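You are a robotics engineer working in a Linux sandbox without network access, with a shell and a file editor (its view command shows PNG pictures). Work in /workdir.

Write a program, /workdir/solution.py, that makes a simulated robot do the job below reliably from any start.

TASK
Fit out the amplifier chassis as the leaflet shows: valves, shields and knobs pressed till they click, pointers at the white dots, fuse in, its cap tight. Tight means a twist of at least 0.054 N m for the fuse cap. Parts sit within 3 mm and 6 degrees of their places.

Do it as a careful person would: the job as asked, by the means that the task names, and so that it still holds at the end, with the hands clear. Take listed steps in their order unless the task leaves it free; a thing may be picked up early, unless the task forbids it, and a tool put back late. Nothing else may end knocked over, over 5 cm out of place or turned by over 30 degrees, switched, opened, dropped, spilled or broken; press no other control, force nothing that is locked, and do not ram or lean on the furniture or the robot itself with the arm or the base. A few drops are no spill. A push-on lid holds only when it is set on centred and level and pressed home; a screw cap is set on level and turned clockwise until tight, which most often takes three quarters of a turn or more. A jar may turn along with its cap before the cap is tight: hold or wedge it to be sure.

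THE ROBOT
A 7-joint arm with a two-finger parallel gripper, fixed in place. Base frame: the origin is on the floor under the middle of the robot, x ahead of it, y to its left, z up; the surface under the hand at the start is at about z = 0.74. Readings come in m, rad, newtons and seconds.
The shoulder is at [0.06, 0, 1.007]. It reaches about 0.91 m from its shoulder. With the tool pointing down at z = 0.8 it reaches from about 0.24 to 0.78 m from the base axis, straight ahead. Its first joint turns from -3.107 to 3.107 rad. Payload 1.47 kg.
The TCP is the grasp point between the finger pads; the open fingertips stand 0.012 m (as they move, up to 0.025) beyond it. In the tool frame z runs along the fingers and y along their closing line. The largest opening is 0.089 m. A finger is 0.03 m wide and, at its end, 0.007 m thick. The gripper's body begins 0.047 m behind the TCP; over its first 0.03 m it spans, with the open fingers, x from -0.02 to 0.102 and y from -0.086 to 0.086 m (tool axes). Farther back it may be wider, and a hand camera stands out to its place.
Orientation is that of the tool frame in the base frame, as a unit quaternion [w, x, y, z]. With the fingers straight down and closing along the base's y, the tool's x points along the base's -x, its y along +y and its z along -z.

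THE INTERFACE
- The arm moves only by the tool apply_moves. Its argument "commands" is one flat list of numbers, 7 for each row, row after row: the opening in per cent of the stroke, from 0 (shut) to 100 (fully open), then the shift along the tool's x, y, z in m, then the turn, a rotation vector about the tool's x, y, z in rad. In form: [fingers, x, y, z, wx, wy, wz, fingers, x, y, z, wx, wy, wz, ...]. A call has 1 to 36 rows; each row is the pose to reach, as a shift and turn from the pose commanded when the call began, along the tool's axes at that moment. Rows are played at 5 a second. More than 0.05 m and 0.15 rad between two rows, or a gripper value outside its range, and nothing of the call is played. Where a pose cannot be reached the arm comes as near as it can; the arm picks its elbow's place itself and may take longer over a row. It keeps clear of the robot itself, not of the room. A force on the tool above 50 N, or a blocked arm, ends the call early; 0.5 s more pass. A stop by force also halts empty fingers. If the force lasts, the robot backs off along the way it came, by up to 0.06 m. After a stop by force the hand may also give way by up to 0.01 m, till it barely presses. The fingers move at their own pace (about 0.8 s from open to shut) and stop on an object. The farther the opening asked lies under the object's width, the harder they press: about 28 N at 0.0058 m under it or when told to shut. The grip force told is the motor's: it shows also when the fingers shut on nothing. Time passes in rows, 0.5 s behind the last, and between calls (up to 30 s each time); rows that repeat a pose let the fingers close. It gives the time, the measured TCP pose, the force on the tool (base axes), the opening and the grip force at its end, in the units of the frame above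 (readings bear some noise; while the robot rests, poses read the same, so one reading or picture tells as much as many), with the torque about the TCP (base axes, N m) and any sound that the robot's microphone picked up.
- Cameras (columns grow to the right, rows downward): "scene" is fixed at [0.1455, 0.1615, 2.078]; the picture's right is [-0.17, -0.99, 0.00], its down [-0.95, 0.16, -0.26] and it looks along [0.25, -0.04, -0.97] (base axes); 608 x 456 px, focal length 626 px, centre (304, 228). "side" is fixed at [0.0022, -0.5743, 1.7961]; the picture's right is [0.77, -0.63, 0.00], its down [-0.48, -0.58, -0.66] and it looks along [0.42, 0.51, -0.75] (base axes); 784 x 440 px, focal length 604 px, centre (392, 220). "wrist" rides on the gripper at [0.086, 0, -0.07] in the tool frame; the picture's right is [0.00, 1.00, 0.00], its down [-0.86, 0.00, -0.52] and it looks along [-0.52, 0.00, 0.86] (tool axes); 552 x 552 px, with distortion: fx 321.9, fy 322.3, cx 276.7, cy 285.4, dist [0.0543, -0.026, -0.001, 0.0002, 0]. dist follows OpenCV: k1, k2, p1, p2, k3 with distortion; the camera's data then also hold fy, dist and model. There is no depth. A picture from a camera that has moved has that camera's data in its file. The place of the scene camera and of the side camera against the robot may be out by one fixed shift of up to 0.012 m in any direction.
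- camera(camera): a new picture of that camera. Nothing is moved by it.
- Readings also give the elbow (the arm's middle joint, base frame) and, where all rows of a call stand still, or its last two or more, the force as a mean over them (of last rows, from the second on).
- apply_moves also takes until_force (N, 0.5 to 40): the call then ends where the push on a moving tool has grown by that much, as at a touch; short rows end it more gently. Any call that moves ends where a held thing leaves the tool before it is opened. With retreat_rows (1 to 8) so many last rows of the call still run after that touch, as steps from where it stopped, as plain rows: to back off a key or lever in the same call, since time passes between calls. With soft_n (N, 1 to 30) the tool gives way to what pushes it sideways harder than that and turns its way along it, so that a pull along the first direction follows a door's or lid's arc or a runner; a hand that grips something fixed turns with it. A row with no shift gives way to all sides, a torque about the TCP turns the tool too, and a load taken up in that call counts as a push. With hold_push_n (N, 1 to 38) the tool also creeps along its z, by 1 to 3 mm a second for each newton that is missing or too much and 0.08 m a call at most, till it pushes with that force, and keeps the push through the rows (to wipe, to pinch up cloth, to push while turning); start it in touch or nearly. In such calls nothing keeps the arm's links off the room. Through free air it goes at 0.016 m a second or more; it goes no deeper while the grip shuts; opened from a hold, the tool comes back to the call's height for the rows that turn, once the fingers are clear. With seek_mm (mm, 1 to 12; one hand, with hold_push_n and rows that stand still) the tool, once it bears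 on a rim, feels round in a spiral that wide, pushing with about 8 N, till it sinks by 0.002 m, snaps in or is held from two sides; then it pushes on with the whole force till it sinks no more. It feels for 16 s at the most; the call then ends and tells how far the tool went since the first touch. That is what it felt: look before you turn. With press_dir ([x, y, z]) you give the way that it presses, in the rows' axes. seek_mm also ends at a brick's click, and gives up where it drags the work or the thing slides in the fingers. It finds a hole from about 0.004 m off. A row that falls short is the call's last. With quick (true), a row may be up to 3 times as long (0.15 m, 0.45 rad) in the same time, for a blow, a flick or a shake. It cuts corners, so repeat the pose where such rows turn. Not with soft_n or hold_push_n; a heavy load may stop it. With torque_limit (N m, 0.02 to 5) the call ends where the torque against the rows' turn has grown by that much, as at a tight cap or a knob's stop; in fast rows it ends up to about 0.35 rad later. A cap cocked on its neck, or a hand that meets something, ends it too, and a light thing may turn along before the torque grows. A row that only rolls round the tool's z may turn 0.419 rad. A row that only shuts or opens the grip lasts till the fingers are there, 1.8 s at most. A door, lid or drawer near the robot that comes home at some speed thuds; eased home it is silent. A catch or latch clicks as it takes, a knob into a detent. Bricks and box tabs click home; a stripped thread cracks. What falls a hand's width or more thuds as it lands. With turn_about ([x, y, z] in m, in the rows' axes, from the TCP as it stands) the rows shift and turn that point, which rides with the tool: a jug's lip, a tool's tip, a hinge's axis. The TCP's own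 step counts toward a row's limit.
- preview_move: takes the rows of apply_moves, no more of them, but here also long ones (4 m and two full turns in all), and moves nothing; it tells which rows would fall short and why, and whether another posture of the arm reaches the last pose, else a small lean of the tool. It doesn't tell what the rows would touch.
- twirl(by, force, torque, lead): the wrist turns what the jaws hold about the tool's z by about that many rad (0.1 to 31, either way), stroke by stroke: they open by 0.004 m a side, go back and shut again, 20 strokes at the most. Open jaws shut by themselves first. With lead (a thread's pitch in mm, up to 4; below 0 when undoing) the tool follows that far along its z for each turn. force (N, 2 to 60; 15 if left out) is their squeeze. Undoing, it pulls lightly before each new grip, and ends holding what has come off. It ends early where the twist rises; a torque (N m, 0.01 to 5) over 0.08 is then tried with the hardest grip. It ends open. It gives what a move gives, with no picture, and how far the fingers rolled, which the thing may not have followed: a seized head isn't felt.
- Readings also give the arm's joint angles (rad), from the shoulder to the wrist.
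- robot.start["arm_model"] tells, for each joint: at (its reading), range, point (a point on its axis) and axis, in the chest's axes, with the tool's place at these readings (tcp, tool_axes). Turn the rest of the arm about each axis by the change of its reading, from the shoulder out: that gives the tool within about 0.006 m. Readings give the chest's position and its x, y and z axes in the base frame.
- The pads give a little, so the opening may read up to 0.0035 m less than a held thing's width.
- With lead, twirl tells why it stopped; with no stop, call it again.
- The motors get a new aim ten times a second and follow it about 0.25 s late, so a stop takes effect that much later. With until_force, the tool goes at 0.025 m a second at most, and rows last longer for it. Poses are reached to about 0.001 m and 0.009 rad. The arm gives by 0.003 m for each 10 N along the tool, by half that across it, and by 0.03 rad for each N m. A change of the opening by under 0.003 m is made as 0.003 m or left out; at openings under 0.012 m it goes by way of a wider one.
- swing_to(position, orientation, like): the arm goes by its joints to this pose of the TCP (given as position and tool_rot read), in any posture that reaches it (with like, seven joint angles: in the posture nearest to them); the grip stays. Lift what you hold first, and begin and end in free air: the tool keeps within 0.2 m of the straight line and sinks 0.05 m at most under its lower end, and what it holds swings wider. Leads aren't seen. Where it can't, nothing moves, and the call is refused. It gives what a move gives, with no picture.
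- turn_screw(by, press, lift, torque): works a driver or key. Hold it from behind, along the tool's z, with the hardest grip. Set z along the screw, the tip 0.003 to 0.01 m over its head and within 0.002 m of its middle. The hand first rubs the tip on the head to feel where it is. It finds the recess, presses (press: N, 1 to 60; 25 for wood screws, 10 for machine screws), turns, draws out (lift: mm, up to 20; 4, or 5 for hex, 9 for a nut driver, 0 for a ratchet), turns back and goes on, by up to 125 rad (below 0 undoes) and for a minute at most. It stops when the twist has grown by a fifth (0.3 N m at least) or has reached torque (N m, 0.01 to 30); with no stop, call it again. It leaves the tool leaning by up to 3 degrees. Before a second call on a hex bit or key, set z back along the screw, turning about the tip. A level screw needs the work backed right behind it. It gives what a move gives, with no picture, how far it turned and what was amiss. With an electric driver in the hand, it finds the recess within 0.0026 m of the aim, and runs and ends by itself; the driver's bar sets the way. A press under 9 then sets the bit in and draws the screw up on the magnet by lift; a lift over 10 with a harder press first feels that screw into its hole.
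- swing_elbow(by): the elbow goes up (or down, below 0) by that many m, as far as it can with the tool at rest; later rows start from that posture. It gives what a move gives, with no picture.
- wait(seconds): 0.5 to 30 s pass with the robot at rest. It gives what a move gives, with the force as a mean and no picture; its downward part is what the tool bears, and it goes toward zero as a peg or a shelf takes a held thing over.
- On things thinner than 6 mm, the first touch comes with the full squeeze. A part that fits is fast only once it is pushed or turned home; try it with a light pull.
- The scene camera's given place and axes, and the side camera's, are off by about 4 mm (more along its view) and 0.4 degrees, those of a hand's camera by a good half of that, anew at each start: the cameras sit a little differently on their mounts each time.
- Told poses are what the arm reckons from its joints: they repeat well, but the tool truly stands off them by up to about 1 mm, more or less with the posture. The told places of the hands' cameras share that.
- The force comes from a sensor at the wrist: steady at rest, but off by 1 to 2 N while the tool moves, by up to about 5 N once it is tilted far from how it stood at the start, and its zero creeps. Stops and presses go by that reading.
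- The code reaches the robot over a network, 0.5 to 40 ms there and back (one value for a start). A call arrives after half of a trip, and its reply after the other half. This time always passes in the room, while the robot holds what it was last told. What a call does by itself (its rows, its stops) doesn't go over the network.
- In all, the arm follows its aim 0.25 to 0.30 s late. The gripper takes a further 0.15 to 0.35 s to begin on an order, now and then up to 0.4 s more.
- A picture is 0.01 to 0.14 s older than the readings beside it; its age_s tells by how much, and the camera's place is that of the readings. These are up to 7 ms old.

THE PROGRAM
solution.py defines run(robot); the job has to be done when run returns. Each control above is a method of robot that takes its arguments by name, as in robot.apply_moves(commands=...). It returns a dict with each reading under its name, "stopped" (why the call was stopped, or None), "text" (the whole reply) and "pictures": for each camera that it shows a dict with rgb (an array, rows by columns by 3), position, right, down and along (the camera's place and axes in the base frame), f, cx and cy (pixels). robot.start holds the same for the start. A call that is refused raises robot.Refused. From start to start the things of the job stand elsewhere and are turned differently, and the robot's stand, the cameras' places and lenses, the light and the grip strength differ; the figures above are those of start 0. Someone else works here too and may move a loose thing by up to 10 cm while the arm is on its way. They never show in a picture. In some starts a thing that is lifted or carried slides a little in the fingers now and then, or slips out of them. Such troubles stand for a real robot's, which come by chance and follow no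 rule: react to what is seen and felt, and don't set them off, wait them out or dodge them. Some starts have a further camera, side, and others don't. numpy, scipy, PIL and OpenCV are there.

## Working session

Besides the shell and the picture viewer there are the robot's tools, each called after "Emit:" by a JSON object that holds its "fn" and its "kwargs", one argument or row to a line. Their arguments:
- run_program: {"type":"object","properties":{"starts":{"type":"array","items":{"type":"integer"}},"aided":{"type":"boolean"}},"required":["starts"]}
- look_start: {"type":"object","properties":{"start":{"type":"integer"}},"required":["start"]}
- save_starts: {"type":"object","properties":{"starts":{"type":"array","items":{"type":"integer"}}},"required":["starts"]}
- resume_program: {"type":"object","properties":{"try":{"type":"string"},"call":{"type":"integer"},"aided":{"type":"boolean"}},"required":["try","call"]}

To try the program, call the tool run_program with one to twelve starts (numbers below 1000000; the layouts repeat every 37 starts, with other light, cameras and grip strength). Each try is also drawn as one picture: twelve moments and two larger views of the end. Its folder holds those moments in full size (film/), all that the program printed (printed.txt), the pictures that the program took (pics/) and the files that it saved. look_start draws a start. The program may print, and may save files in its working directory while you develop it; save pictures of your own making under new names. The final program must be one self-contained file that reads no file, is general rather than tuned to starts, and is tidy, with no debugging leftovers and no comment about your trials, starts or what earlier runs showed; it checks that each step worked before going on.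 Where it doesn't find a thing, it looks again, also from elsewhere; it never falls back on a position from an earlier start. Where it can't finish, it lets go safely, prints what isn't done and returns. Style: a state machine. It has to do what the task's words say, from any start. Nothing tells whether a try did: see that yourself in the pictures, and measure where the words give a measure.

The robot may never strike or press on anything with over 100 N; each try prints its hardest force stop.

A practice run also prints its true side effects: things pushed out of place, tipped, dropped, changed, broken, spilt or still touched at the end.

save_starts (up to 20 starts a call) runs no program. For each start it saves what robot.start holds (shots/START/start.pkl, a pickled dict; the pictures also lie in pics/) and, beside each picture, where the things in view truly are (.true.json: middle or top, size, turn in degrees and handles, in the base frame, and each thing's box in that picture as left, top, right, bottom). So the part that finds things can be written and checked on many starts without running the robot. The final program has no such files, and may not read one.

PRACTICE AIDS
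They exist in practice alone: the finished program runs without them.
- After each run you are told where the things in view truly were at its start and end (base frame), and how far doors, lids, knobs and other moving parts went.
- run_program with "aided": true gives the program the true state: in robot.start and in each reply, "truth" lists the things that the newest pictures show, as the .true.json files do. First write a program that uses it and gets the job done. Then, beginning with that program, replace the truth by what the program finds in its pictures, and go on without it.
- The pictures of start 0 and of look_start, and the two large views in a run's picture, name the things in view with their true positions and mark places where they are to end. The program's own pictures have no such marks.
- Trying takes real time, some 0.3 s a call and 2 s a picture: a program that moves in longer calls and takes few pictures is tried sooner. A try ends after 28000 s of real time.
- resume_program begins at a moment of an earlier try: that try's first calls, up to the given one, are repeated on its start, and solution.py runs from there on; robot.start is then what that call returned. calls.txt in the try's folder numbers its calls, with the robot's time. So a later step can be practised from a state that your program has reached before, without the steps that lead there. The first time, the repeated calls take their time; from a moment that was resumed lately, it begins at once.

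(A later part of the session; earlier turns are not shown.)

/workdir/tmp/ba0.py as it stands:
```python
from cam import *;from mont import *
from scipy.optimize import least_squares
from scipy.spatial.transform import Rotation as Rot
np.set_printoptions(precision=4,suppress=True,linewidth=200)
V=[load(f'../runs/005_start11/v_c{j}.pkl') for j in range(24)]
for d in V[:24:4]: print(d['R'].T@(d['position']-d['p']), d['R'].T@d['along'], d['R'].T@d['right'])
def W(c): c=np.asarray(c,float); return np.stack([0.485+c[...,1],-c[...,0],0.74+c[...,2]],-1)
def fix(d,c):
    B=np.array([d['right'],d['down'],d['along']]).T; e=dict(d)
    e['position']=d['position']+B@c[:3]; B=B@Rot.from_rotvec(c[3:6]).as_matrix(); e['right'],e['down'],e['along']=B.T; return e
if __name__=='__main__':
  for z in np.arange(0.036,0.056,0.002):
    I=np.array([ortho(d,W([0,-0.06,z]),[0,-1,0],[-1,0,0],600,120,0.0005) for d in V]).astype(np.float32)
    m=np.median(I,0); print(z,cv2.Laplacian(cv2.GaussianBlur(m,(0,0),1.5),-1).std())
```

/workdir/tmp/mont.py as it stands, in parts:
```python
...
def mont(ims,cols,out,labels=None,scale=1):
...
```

View /workdir/tmp/a.png

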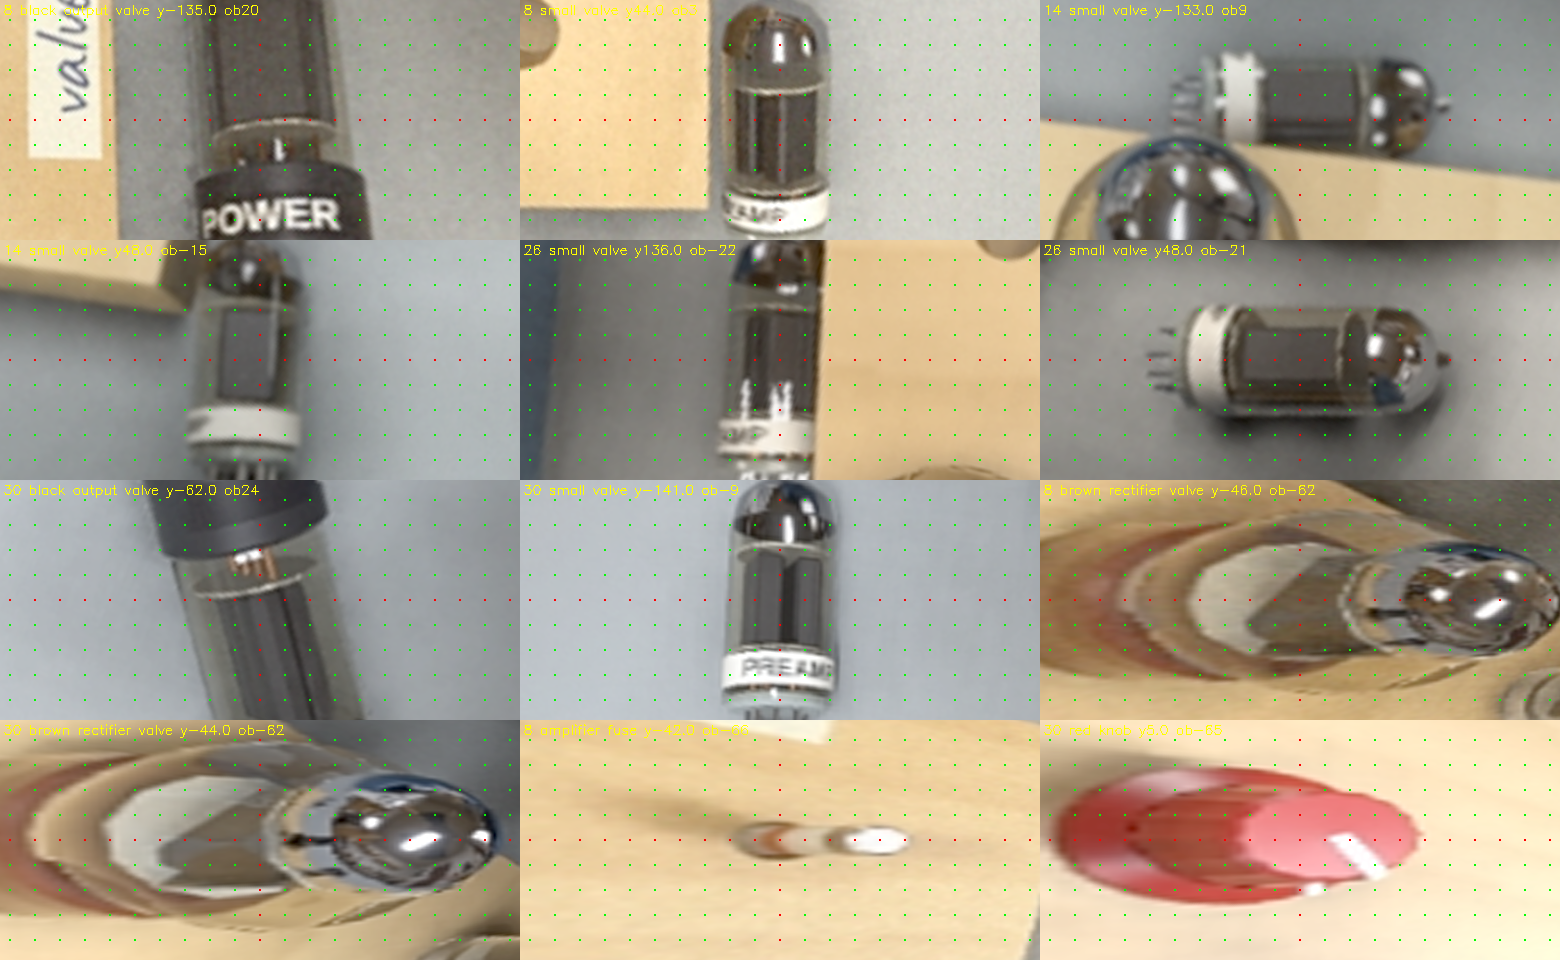

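```bash
cd /workdir && ls -la . dev tmp runs | head -150
```

```text
.:
total 76
drwxr-xr-x  8 agent agent  4096 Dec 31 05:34 .
drwxr-xr-x 22 root  root   4096 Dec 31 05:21 ..
drwxr-xr-x  2 agent agent  4096 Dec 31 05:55 dev
drwxr-xr-x  2 agent agent  4096 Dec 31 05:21 pics
drwxr-xr-x 22 agent agent  4096 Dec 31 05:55 runs
drwxr-xr-x 42 agent agent  4096 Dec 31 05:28 shots
-rw-r--r--  1 agent agent 36611 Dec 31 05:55 solution.py
drwxr-xr-x  3 agent agent  4096 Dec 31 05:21 start0
drwxr-xr-x  2 agent agent  4096 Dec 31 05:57 tmp

dev:
total 68
drwxr-xr-x 2 agent agent  4096 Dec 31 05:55 .
drwxr-xr-x 8 agent agent  4096 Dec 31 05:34 ..
-rw-r--r-- 1 agent agent 30374 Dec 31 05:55 layouts.py
-rw-r--r-- 1 agent agent   804 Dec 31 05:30 p1.py
-rw-r--r-- 1 agent agent   831 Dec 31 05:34 p2.py
-rw-r--r-- 1 agent agent  2007 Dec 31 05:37 p3.py
-rw-r--r-- 1 agent agent  2132 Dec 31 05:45 p4.py
-rw-r--r-- 1 agent agent  1922 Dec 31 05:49 p5.py
-rw-r--r-- 1 agent agent  2169 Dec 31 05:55 p6.py
-rw-r--r-- 1 agent agent  4068 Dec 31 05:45 plib.py

runs:
total 88
drwxr-xr-x 22 agent agent 4096 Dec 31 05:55 .
drwxr-xr-x  8 agent agent 4096 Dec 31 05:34 ..
drwxr-xr-x  3 agent agent 4096 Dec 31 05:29 003_start11
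drwxr-xr-x  4 agent agent 4096 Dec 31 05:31 004_start11
drwxr-xr-x  4 agent agent 4096 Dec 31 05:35 005_start11
drwxr-xr-x  4 agent agent 4096 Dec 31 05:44 006_start11
drwxr-xr-x  4 agent agent 4096 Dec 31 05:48 007_start11
drwxr-xr-x  4 agent agent 4096 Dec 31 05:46 007_start48
drwxr-xr-x  4 agent agent 4096 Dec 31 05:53 008_start11
drwxr-xr-x  4 agent agent 4096 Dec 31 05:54 008_start48
drwxr-xr-x  4 agent agent 4096 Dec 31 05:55 009_start1
drwxr-xr-x  4 agent agent 4096 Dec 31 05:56 009_start14
drwxr-xr-x  4 agent agent 4096 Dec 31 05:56 009_start17
drwxr-xr-x  4 agent agent 4096 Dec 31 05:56 009_start2
drwxr-xr-x  4 agent agent 4096 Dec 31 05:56 009_start21
drwxr-xr-x  4 agent agent 4096 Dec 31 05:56 009_start24
drwxr-xr-x  4 agent agent 4096 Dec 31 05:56 009_start25
drwxr-xr-x  4 agent agent 4096 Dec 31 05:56 009_start26
drwxr-xr-x  4 agent agent 4096 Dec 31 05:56 009_start30
drwxr-xr-x  4 agent agent 4096 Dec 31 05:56 009_start35
drwxr-xr-x  4 agent agent 4096 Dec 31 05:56 009_start8
drwxr-xr-x  4 agent agent 4096 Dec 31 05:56 009_start9

tmp:
total 34588
drwxr-xr-x 2 agent agent    4096 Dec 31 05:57 .
drwxr-xr-x 8 agent agent    4096 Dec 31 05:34 ..
-rw-r--r-- 1 agent agent 1439655 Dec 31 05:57 a.png
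-rw-r--r-- 1 agent agent  743456 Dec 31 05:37 b.png
-rw-r--r-- 1 agent agent     909 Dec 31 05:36 ba0.py
-rw-r--r-- 1 agent agent    1558 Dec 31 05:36 ba1.py
-rw-r--r-- 1 agent agent    1749 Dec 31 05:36 ba2.py
-rw-r--r-- 1 agent agent     176 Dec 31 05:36 c11.npy
-rw-r--r-- 1 agent agent     950 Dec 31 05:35 cam.py
-rw-r--r-- 1 agent agent     726 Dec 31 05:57 crops.py
-rw-r--r-- 1 agent agent     612 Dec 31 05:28 mont.py
-rw-r--r-- 1 agent agent     848 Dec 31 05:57 prof.py
-rw-r--r-- 1 agent agent 4001684 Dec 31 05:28 sc0.png
-rw-r--r-- 1 agent agent 3785331 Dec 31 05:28 sc1.png
-rw-r--r-- 1 agent agent 3939695 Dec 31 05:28 sc2.png
-rw-r--r-- 1 agent agent 3891294 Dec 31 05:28 sc3.png
-rw-r--r-- 1 agent agent 1644953 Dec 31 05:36 top.png
-rw-r--r-- 1 agent agent    1307 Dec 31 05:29 truth.py
-rw-r--r-- 1 agent agent 4150396 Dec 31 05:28 wr0.png
-rw-r--r-- 1 agent agent 3776459 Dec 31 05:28 wr1.png
-rw-r--r-- 1 agent agent 3909346 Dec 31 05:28 wr2.png
-rw-r--r-- 1 agent agent 4070128 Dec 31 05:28 wr3.png
```

```bash
cd /workdir && cat dev/plib.py tmp/truth.py tmp/cam.py tmp/mont.py
```

```text
import numpy as np, cv2, pickle
from scipy.spatial.transform import Rotation as Rot
np.set_printoptions(precision=4,suppress=True,linewidth=200)
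def rv(v): return Rot.from_rotvec(v).as_matrix()
def Rz(a): return rv([0,0,a])
DOWN=np.diag([-1.,1,-1])
def down(yaw,pitch=0.):
    return Rz(yaw)@DOWN@rv([0,pitch,0])
def unit(v): v=np.array(v,float); return v/np.linalg.norm(v)
class Arm:
    def __init__(s,robot):
        s.r=robot; s.take(robot.start); s.sync(); s.g=s.w/0.0888*100 if robot.start['grip_force']<3 else 0; s.g=min(s.g,100); s.n=0
    def take(s,o):
        s.o=o; s.p=np.array(o['position']); q=o['tool_rot']; s.R=Rot.from_quat([*q[1:],q[0]]).as_matrix()
        s.f=np.array(o['wrist_force']); s.t=np.array(o['torque']); s.w=o['gripper_width']; s.q=np.array(o['joint angles'])
        return o
    def sync(s): s.cp=s.p.copy(); s.cR=s.R.copy()
    def rows(s,poses,**kw):
        c=[]
        for g,p,R in poses:
            c+=[float(g),*map(float,s.cR.T@(p-s.cp)),*map(float,Rot.from_matrix(s.cR.T@R).as_rotvec())]
        o=s.take(s.r.apply_moves(commands=c,**kw))
        s.g=poses[-1][0]
        if o['stopped'] or kw: s.sync()
        else: s.cp,s.cR=poses[-1][1].copy(),poses[-1][2].copy()
        return o
    def go(s,p=None,R=None,g=None,dl=0.04,da=0.14,hold=0,**kw):
        p=s.cp if p is None else np.array(p,float); R=s.cR if R is None else R; g=s.g if g is None else g
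        p0,R0=s.cp.copy(),s.cR.copy()
        w=Rot.from_matrix(R0.T@R).as_rotvec()
        n=max(1,int(np.ceil(max(np.linalg.norm(p-p0)/dl,np.linalg.norm(w)/da))))
        P=[(g,p0+(p-p0)*k/n,R0@rv(w*k/n)) for k in range(1,n+1)]+[(g,p,R)]*hold
        m=36 if np.linalg.norm(w)<3 else 18
        for k in range(0,len(P),m):
            o=s.rows(P[k:k+m],**kw)
            if o['stopped']: break
        return o
    def grip(s,w): return s.rows([(w/0.0888*100,s.cp,s.cR)]*2)
    def say(s,tag=''):
        ex=[l for l in s.o['text'].split('\n') if l.split(':')[0] not in('clock','position','tool_rot','wrist_force','torque','gripper_width','grip_force','joint angles','elbow','chest position','chest axes')]
        print(tag,'t%.0f'%s.o['clock'],'p',s.p,'f',s.f,'tq',s.t,'w',s.w,'gf',s.o['grip_force'],ex)
    def pic(s,tag,cam='wrist'):
        o=s.r.camera(camera=cam); d=dict(o['pictures'][cam]); d['truth']=o.get('truth'); d['p']=s.p; d['R']=s.R; d['w']=s.w
        pickle.dump(d,open(f'v_{tag}.pkl','wb')); cv2.imwrite(f'v_{tag}.png',d['rgb'][...,::-1]); return d
    def view(s,pt,R,dist,up=0.):
        d=unit(np.array([-.517,0,.856])-up*np.array([-.856,0,-.517]))
        return np.array(pt)-R@(np.array([.086,0,-.07])+dist*d)
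LOG=open('log.txt','w')
def print(*a): LOG.write(' '.join(map(str,a))+'\n'); LOG.flush()
def tip(w): return 0.012+np.sqrt(.055**2-(w/2-.009)**2)-0.042
class Arm2(Arm):
    def rows(s,poses,**kw):
        o=Arm.rows(s,poses,**kw); s.sync(); return o
    def say(s,tag=''):
        ex=[l for l in s.o['text'].split('\n') if l.split(':')[0] not in('clock','position','tool_rot','wrist_force','torque','gripper_width','grip_force','joint angles','elbow','chest position','chest axes','mean force',"joints allow a turn about the tool's z of")]
        print(tag,'t%.0f'%s.o['clock'],'p',s.p,'f',s.f,'tq',s.t,'w',s.w,'gf',s.o['grip_force'],[e[:70] for e in ex])
    def dz(s,d,**kw): return s.go(s.p+[0,0,d],**kw)
    def tr(s,name,near):
        T=[t for t in s.r.camera(camera='wrist')['truth'] if t['name']==name]
        if T:
            t=min(T,key=lambda t:np.linalg.norm(np.array(t['centre'][:2])-near[:2])); print('   truth',t['name'],t['centre'],t['yaw'],t['tilt'],t['foot_top_z'])
def chain(M,q):
    R=np.eye(3);t=np.zeros(3);P=[];A=[]
    for i in range(7):
        p=np.array(M['point'][i]);ax=unit(M['axis'][i]);P.append(R@p+t);A.append(R@ax)
        Q=rv(ax*(q[i]-M['at'][i]));t=t+R@(p-Q@p);R=R@Q
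    return np.array(P),np.array(A),R@np.array(M['tcp'])+t
def comp(M,q,R):
    P,A,t=chain(M,q);J=np.cross(A,t-P).T
    return J@np.diag(1/np.array([1500,1500,1000,1000,1000,800,800.]))@J.T+R@np.diag([.2e-3,.2e-3,.3e-3])@R.T
import json,pickle,numpy as np,os
def truth(i):
    th={}
    for j in (i%37,i%37+37,i%37+74,i%37+111):
      for c in ['scene','side','wrist']:
        f=f'/workdir/shots/{j}/pics/000_{c}.true.json'
        if not os.path.exists(f): continue
        for t in json.load(open(f))['things']:
            if not any(k[0]==t['name'] and np.linalg.norm(np.array(k[1])-t['centre'])<0.012 for k in th):
                th[(t['name'],tuple(t['centre']))]=t
    return [t for k,t in sorted(th.items())]
if __name__=='__main__':
  for i in range(37):
    T=truth(i)
    ch=[t for t in T if t['name']=='amplifier chassis'][0]
    a=np.radians(ch['yaw']);R=np.array([[np.cos(a),np.sin(a)],[-np.sin(a),np.cos(a)]])
    s=''
    for t in T:
        if t['tilt']>3 or (t['foot_top_z'][0]<0.743 and t['size'][0]<0.1):
            p=R@(np.array(t['centre'][:2])-ch['centre'][:2])
            d=np.linalg.norm(np.maximum(np.abs(p)-[.16,.095],0))
            s+=f" {t['name'].replace('valve shield','shield').replace(' output valve','').replace(' valve','').replace(' knob','').replace('fuse ','')}(t{t['tilt']},d{d*1000:.0f},r{np.hypot(t['centre'][0]-.06,t['centre'][1]):.2f})"
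    print(i,len(T),s)
  print(set(t['name'] for i in range(37) for t in truth(i)))
  print(set(k for i in range(37) for t in truth(i) for k in t))
import numpy as np,cv2,pickle
def load(f): return pickle.load(open(f,'rb'))
def proj(d,P):
    P=np.asarray(P,float)-d['position']
    x=P@d['right'];y=P@d['down'];z=P@d['along'];x=x/z;y=y/z
    if 'dist' in d:
        k1,k2,p1,p2,k3=d['dist'];r=x*x+y*y;s=1+k1*r+k2*r*r
        x,y=x*s+2*p1*x*y+p2*(r+2*x*x),y*s+p1*(r+2*y*y)+2*p2*x*y
    return np.stack([d['f']*x+d['cx'],d.get('fy',d['f'])*y+d['cy']],-1)
def ortho(d,o,u,v,nu,nv,res,off=0.):
    a,b=np.meshgrid((np.arange(nu)-nu//2)*res,(np.arange(nv)-nv//2)*res)
    uv=(proj(d,np.asarray(o)+a[...,None]*np.asarray(u)+b[...,None]*np.asarray(v))+off).astype(np.float32)
    return cv2.remap(np.ascontiguousarray(d['rgb'][...,::-1]),uv[...,0],uv[...,1],cv2.INTER_CUBIC)
def grid(im,step,col=(0,255,0)):
    im=im.copy();h,w=im.shape[:2]
    for x in range((w//2)%step,w,step):
        for y in range((h//2)%step,h,step): im[y-1:y+1,x-1:x+1]=col if (x!=w//2 and y!=h//2) else (0,0,255)
    return im
import cv2,numpy as np,sys
def mont(ims,cols,out,labels=None,scale=1):
    h=max(i.shape[0] for i in ims);w=max(i.shape[1] for i in ims)
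    rows=(len(ims)+cols-1)//cols
    M=np.zeros((rows*h,cols*w,3),np.uint8)
    for k,i in enumerate(ims):
        i=i.copy()
        if i.ndim==2: i=cv2.cvtColor(i,cv2.COLOR_GRAY2BGR)
        if labels: cv2.putText(i,str(labels[k]),(3,14),0,0.45,(0,255,255),1)
        M[k//cols*h:k//cols*h+i.shape[0],k%cols*w:k%cols*w+i.shape[1]]=i
    if scale!=1: M=cv2.resize(M,None,fx=scale,fy=scale,interpolation=cv2.INTER_AREA if scale<1 else cv2.INTER_CUBIC)
    cv2.imwrite(out,M)
```

```bash
cd /workdir && python tmp/truth.py; cat dev/p6.py; cat tmp/ba1.py; ls runs/009_start21 | head -80
```

```text
0 15  cream(t0,d49,r0.46)
1 15  cream(t101,d25,r0.51) cap(t0,d175,r0.45) small(t90,d32,r0.54) small(t90,d29,r0.63)
2 15  black(t92,d267,r0.58) cap(t89,d188,r0.27) shield(t73,d131,r0.55) shield(t90,d75,r0.54)
3 14  cap(t0,d173,r0.54) shield(t90,d45,r0.60)
4 14  black(t92,d214,r0.55) shield(t90,d25,r0.64)
5 14  black(t92,d207,r0.52) cap(t0,d153,r0.41) shield(t90,d127,r0.55) shield(t90,d276,r0.64)
6 14  black(t92,d173,r0.60) cream(t0,d96,r0.60) cap(t0,d288,r0.54)
7 14  black(t92,d267,r0.48) cap(t88,d148,r0.46) small(t90,d109,r0.55)
8 14  black(t92,d164,r0.58) small(t90,d82,r0.74) shield(t90,d61,r0.64)
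9 14  black(t92,d298,r0.59) cap(t180,d204,r0.53) shield(t90,d35,r0.67)
10 14  cap(t0,d92,r0.50) small(t90,d44,r0.56)
11 14  small(t90,d34,r0.55) shield(t90,d55,r0.51)
12 14  black(t92,d198,r0.48) small(t90,d107,r0.49) small(t90,d244,r0.66) shield(t90,d173,r0.69)
13 14  black(t92,d256,r0.59) cream(t100,d82,r0.47) small(t90,d101,r0.51) small(t90,d71,r0.69)
14 14  cap(t180,d319,r0.58) small(t90,d78,r0.59) small(t90,d70,r0.72) shield(t90,d34,r0.76)
15 14  small(t90,d77,r0.69)
16 13  black(t92,d241,r0.66) cap(t0,d149,r0.51) small(t90,d45,r0.60) small(t90,d50,r0.73) shield(t90,d162,r0.73)
17 14  black(t92,d140,r0.65) cap(t0,d186,r0.47) small(t90,d42,r0.39) small(t90,d57,r0.57) shield(t111,d42,r0.51)
18 14  black(t92,d293,r0.61) cream(t101,d90,r0.53) small(t90,d77,r0.64) shield(t90,d127,r0.67)
19 14  black(t92,d240,r0.45) cap(t180,d83,r0.38) small(t90,d113,r0.49) small(t90,d90,r0.60) shield(t90,d176,r0.72)
20 14  black(t92,d252,r0.57) small(t90,d90,r0.72) shield(t111,d230,r0.69)
21 13  cream(t180,d30,r0.56) cap(t0,d277,r0.50) small(t90,d87,r0.58) shield(t90,d76,r0.62)
22 14  black(t92,d298,r0.66) cap(t0,d166,r0.51) small(t90,d119,r0.56) shield(t90,d21,r0.67)
23 14  black(t92,d174,r0.55) shield(t90,d44,r0.59)
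24 13  black(t92,d142,r0.48) cap(t0,d200,r0.48) small(t90,d16,r0.45) small(t90,d47,r0.64) shield(t90,d18,r0.54)
25 13  black(t92,d187,r0.57) cream(t101,d13,r0.49) cap(t88,d203,r0.34) small(t90,d76,r0.53)
26 14  cream(t0,d31,r0.55) cap(t180,d236,r0.51) small(t90,d47,r0.59) small(t90,d28,r0.66)
27 14  black(t92,d221,r0.66) cream(t100,d139,r0.55) small(t90,d108,r0.76)
28 15  cap(t180,d226,r0.45) small(t90,d47,r0.56) small(t90,d85,r0.74)
29 15  small(t90,d83,r0.55) small(t90,d134,r0.73) shield(t90,d162,r0.57)
30 14  black(t92,d99,r0.53) cream(t0,d141,r0.53) small(t90,d88,r0.76) shield(t90,d64,r0.65)
31 14  small(t90,d42,r0.58) small(t90,d28,r0.66) shield(t90,d17,r0.51) shield(t90,d169,r0.63)
32 13  black(t92,d164,r0.38) cap(t89,d157,r0.45)
33 14  black(t92,d191,r0.59) cap(t180,d268,r0.39) shield(t73,d113,r0.54)
34 14  cream(t0,d82,r0.51) cap(t0,d173,r0.40) shield(t90,d27,r0.59)
35 13  cream(t101,d133,r0.65) small(t90,d107,r0.79)
36 14  cap(t0,d238,r0.62) small(t90,d145,r0.73) shield(t90,d26,r0.64)
{'amplifier leaflet', 'brown rectifier valve', 'fittings block', 'red knob', 'valve shield', 'amplifier fuse', 'valve block', 'black output valve', 'amplifier chassis', 'cream knob', 'fuse cap', 'small valve'}
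{'box', 'name', 'size', 'tilt', 'foot_top_z', 'centre', 'yaw'}
def run(robot):
    a=Arm(robot)
    ch=[t for t in robot.start['truth'] if 'chassis' in t['name']][0]['centre']
    T=min(LAY,key=lambda T:np.linalg.norm(np.array(T[0][1])-ch))
    bear=lambda p:np.arctan2(p[1],p[0]-.06)
    st={'roll':a.q[6]+(bear(a.p)-np.pi-a.q[6]+np.pi)%(2*np.pi)-np.pi,'pitch':0}
    def to(p,roll,pitch):
        p=np.array(p);p0=a.cp.copy();y0=bear(p0)-np.pi-st['roll'];y1=bear(p)-np.pi-roll
        n=int(max(np.linalg.norm(p-p0)/.04,(abs(y1-y0)+abs(pitch-st['pitch']))/.14))+1
        P=[(100,p0+(p-p0)*k/n,down(y0+(y1-y0)*k/n,st['pitch']+(pitch-st['pitch'])*k/n)) for k in range(1,n+1)]
        P+=P[-1:]
        for k in range(0,len(P),20): a.rows(P[k:k+20])
        a.say();st.update(roll=roll,pitch=pitch)
        if np.linalg.norm(a.p-p)>.003:a.sync()
    b=bear(ch)
    order=np.arange(-3,4)*0.3
    if bear(a.p)>b: order=order[::-1]
    for k,d in enumerate(order):
        roll=np.sign(st['roll'])*1.57
        R=down(b+d-np.pi-roll,0.3)
        p=np.array([.06+.55*np.cos(b+d),.55*np.sin(b+d),1.15])-R@[.086,0,-.07]
        to(p,roll+bear(p)-b-d,0.3);a.pic(f's{k}')
    a.pic('scene','scene')
    def close(c,roll,back,tag,z=0.885,pitch=0):
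        c=np.array(c[:2]);R=down(bear(c)-np.pi-roll)
        p=c+back*R[:2,0];r=np.linalg.norm(p-[.06,0]);m=min(0.70,np.linalg.norm(c-[.06,0])+.02)
        if r>m:p=[.06,0]+(p-[.06,0])*m/r
        to([*p,z],roll,pitch);a.pic(tag)
    sg=np.sign(st['roll'])
    for j,(n,c,yaw,tilt,foot) in sorted(enumerate(T),key=lambda t:-bear(t[1][1])*order[-1]):
        if 'chassis' in n:
            yw=np.radians(yaw);c=np.array(c[:2])-0.04*np.array([-np.sin(yw),np.cos(yw)])
            for k,(roll,z,pitch) in enumerate(((2.3,.93,0),(.8,.97,.45),(-.8,.93,0),(-2.3,.92,.45))): close(c,roll*sg,0,f'ch{k}',z,pitch)
            sg=-sg
        elif 'block' in n or 'leaflet' in n: pass
        elif tilt>3 or foot<.743:
            for k,(roll,back) in enumerate(((2.4,0.06),(0.8,0),(-1.3,0.04))): close(c,roll*sg,back,f'p{j}_{k}')
            sg=-sg
        elif 'valve' not in n or 'shield' in n or 'brown' in n:
            close(c,st['roll']-np.sign(st['roll'])*1.3,0,f'p{j}_0');sg=np.sign(st['roll'])
from ba0 import *
z=0.054;c=np.zeros(6)
def O(d,z,res=0.00025,cx=0,cy=0,nu=1400,nv=880): return ortho(d,W([cx,cy,z]),[0,-1,0],[-1,0,0],nu,nv,res)
feat=np.array([(-.125,-.03),(-.06,-.03),(0,-.03),(.06,-.031),(.125,-.031),(0,.03),(-.125,-.046),(-.06,-.046),(-.125,-.083),(-.06,-.083),(-.01,-.065),(.02,-.065),(.07,-.083),(.125,-.083)])
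for it in range(4):
    U=[fix(d,c) for d in V]; obs=[]
    for k,(x,y) in enumerate(feat):
        I=np.array([O(d,z,0.00025,x,y,100,70)[...,2] for d in U]); m=np.median(I,0).astype(np.uint8)[15:-15,15:-15]
        for j,i in enumerate(I):
            r=cv2.matchTemplate(i,m,cv2.TM_CCOEFF_NORMED);_,s,_,(a,b)=cv2.minMaxLoc(r)
            if s>0.88 and 0<a<30 and 0<b<30:
                da=(r[b,a-1]-r[b,a+1])/(2*(r[b,a-1]-2*r[b,a]+r[b,a+1]));db=(r[b-1,a]-r[b+1,a])/(2*(r[b-1,a]-2*r[b,a]+r[b+1,a]))
                obs.append((j,k,proj(U[j],W([x+(a+da-15)*.00025,y-(b+db-15)*.00025,z]))))
    def res(p):
        U=[fix(d,p[:6]) for d in V];F=p[7:].reshape(-1,2)
        return np.concatenate([proj(U[j],W([*F[k],p[6]]))-uv for j,k,uv in obs])
    s=least_squares(res,np.r_[c,z,feat.ravel()],loss='soft_l1',f_scale=.5,x_scale=0.001);c=s.x[:6];z=s.x[6]
    print(len(obs),c*1000,z,np.sqrt(np.mean(s.fun**2)))
r=s.fun.reshape(-1,2);J=np.array([o[0] for o in obs])
for j in range(24): print(j,r[J==j].mean(0),r[J==j].std(0),(J==j).sum())
np.save('c11.npy',c)
U=[fix(d,c) for d in V]
m=np.median(np.array([O(d,z,0.0002,nu=1700,nv=1050) for d in U]),0).astype(np.uint8)
cv2.imwrite('top.png',m);cv2.imwrite('a.png',grid(m,50))
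calls.txt
film
film.png
log.txt
pics
printed.txt
solution.py
v_ch0.pkl
v_ch0.png
v_ch1.pkl
v_ch1.png
v_ch2.pkl
v_ch2.png
v_ch3.pkl
v_ch3.png
v_p11_0.pkl
v_p11_0.png
v_p11_1.pkl
v_p11_1.png
v_p11_2.pkl
v_p11_2.png
v_p12_0.pkl
v_p12_0.png
v_p1_0.pkl
v_p1_0.png
v_p4_0.pkl
v_p4_0.png
v_p5_0.pkl
v_p5_0.png
v_p5_1.pkl
v_p5_1.png
v_p5_2.pkl
v_p5_2.png
v_p6_0.pkl
v_p6_0.png
v_p6_1.pkl
v_p6_1.png
v_p6_2.pkl
v_p6_2.png
v_p7_0.pkl
v_p7_0.png
v_p9_0.pkl
v_p9_0.png
v_p9_1.pkl
v_p9_1.png
v_p9_2.pkl
v_p9_2.png
v_s0.pkl
v_s0.png
v_s1.pkl
v_s1.png
v_s2.pkl
v_s2.png
v_s3.pkl
v_s3.png
v_s4.pkl
v_s4.png
v_s5.pkl
v_s5.png
v_s6.pkl
v_s6.png
v_scene.pkl
v_scene.png
```

View /workdir/start0/pics/000_scene.png

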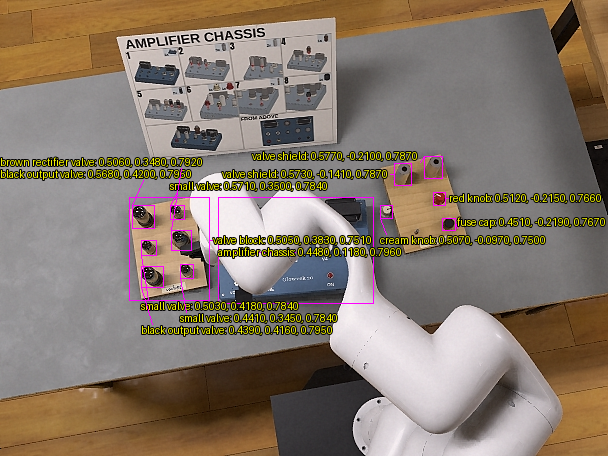

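View /workdir/tmp/top.png

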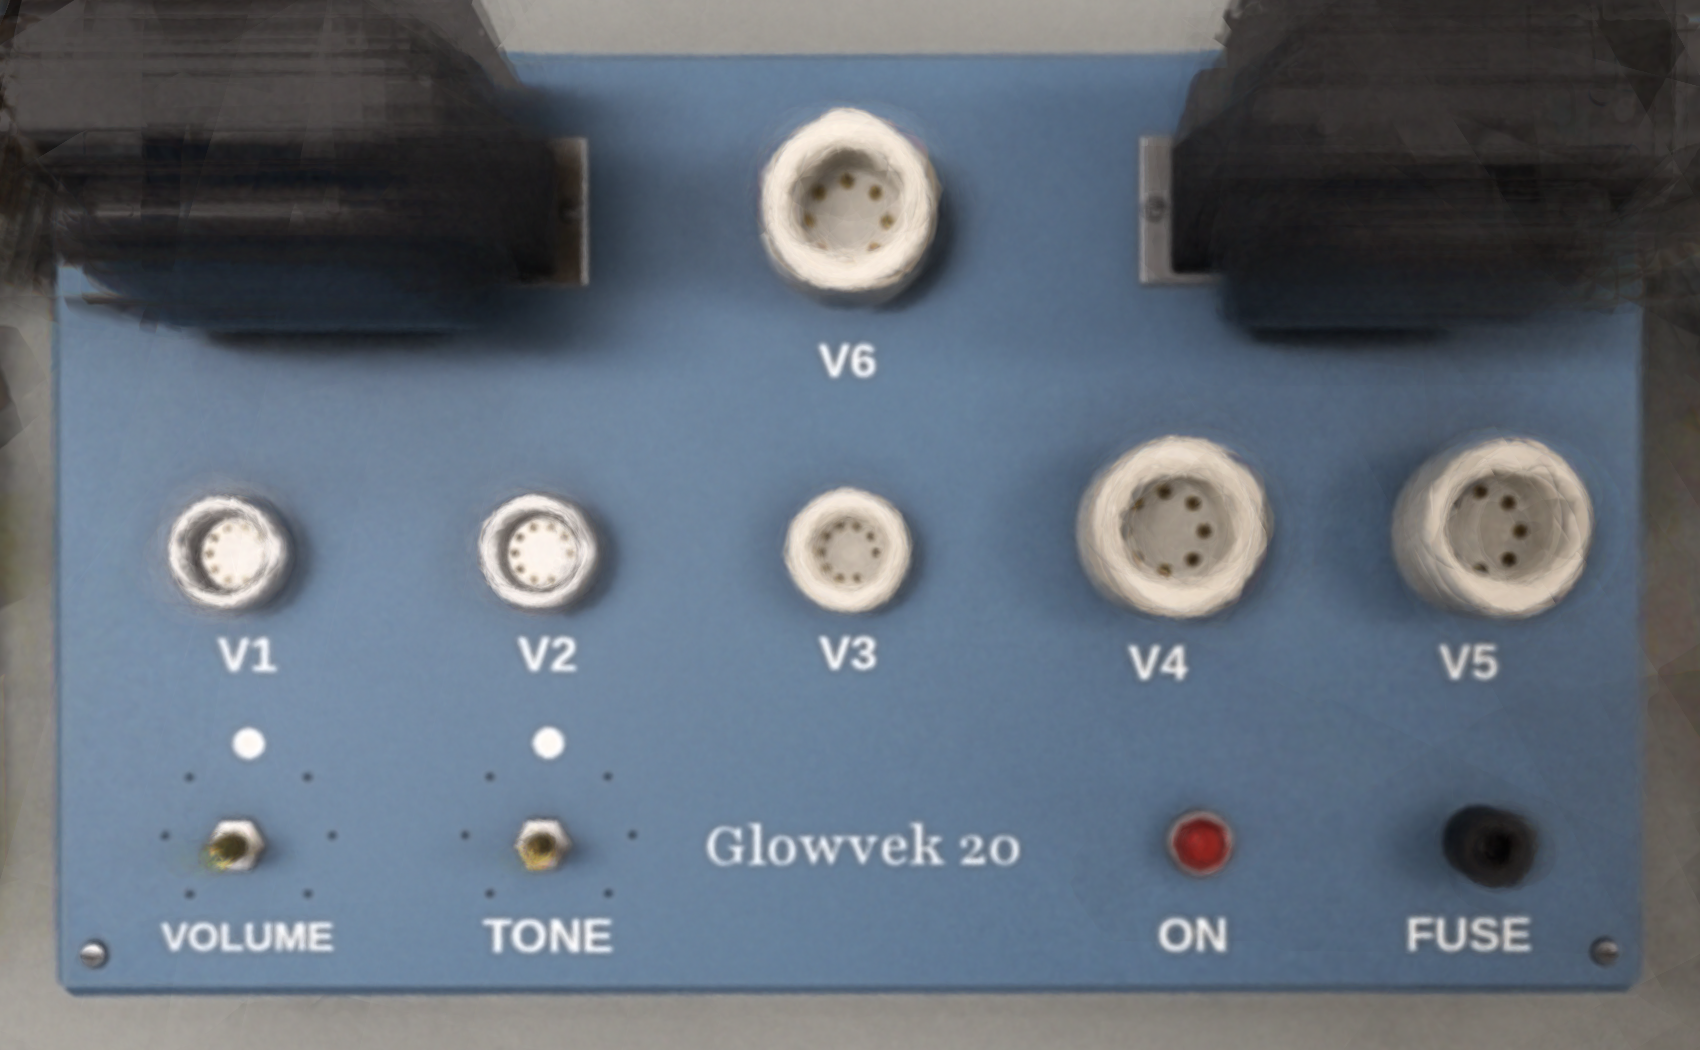

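```bash
cd /workdir/tmp && cat > m1.py <<'E'
from mont import *
ims=[];lab=[]
for s in (2,21,25):
    for k in (1,2,3,4,5):
        ims.append(cv2.imread(f'../runs/009_start{s}/v_s{k}.png'));lab.append(f'{s} s{k}')
mont(ims,5,'a.png',lab,0.72)
E
python m1.py; cat crops.py
```

```text
from cam import *;from mont import *;from truth import truth
import os
S=[2,8,9,14,17,21,24,25,26,30,35]
def crop(d,c,r=.04,n=150):
    v=np.array(c)-d['position'];v/=np.linalg.norm(v);u=np.cross(v,[0,0,1.]);u/=np.linalg.norm(u)
    return ortho(d,c,u,np.cross(v,u),n,n,2*r/n)
if __name__=='__main__':
  ims=[];L=[]
  for name,r in (('valve shield',.04),('fuse cap',.022),('cream knob',.022)):
    for i in S:
        for j,t in enumerate(truth(i)):
            if t['name']==name and os.path.exists(f'../runs/009_start{i}/v_p{j}_2.pkl'):
                for k in range(3):
                    ims.append(crop(load(f'../runs/009_start{i}/v_p{j}_{k}.pkl'),t['centre'],r));L.append(f"{i} t{t['tilt']}")
  mont(ims,12,'a.png',L)
```

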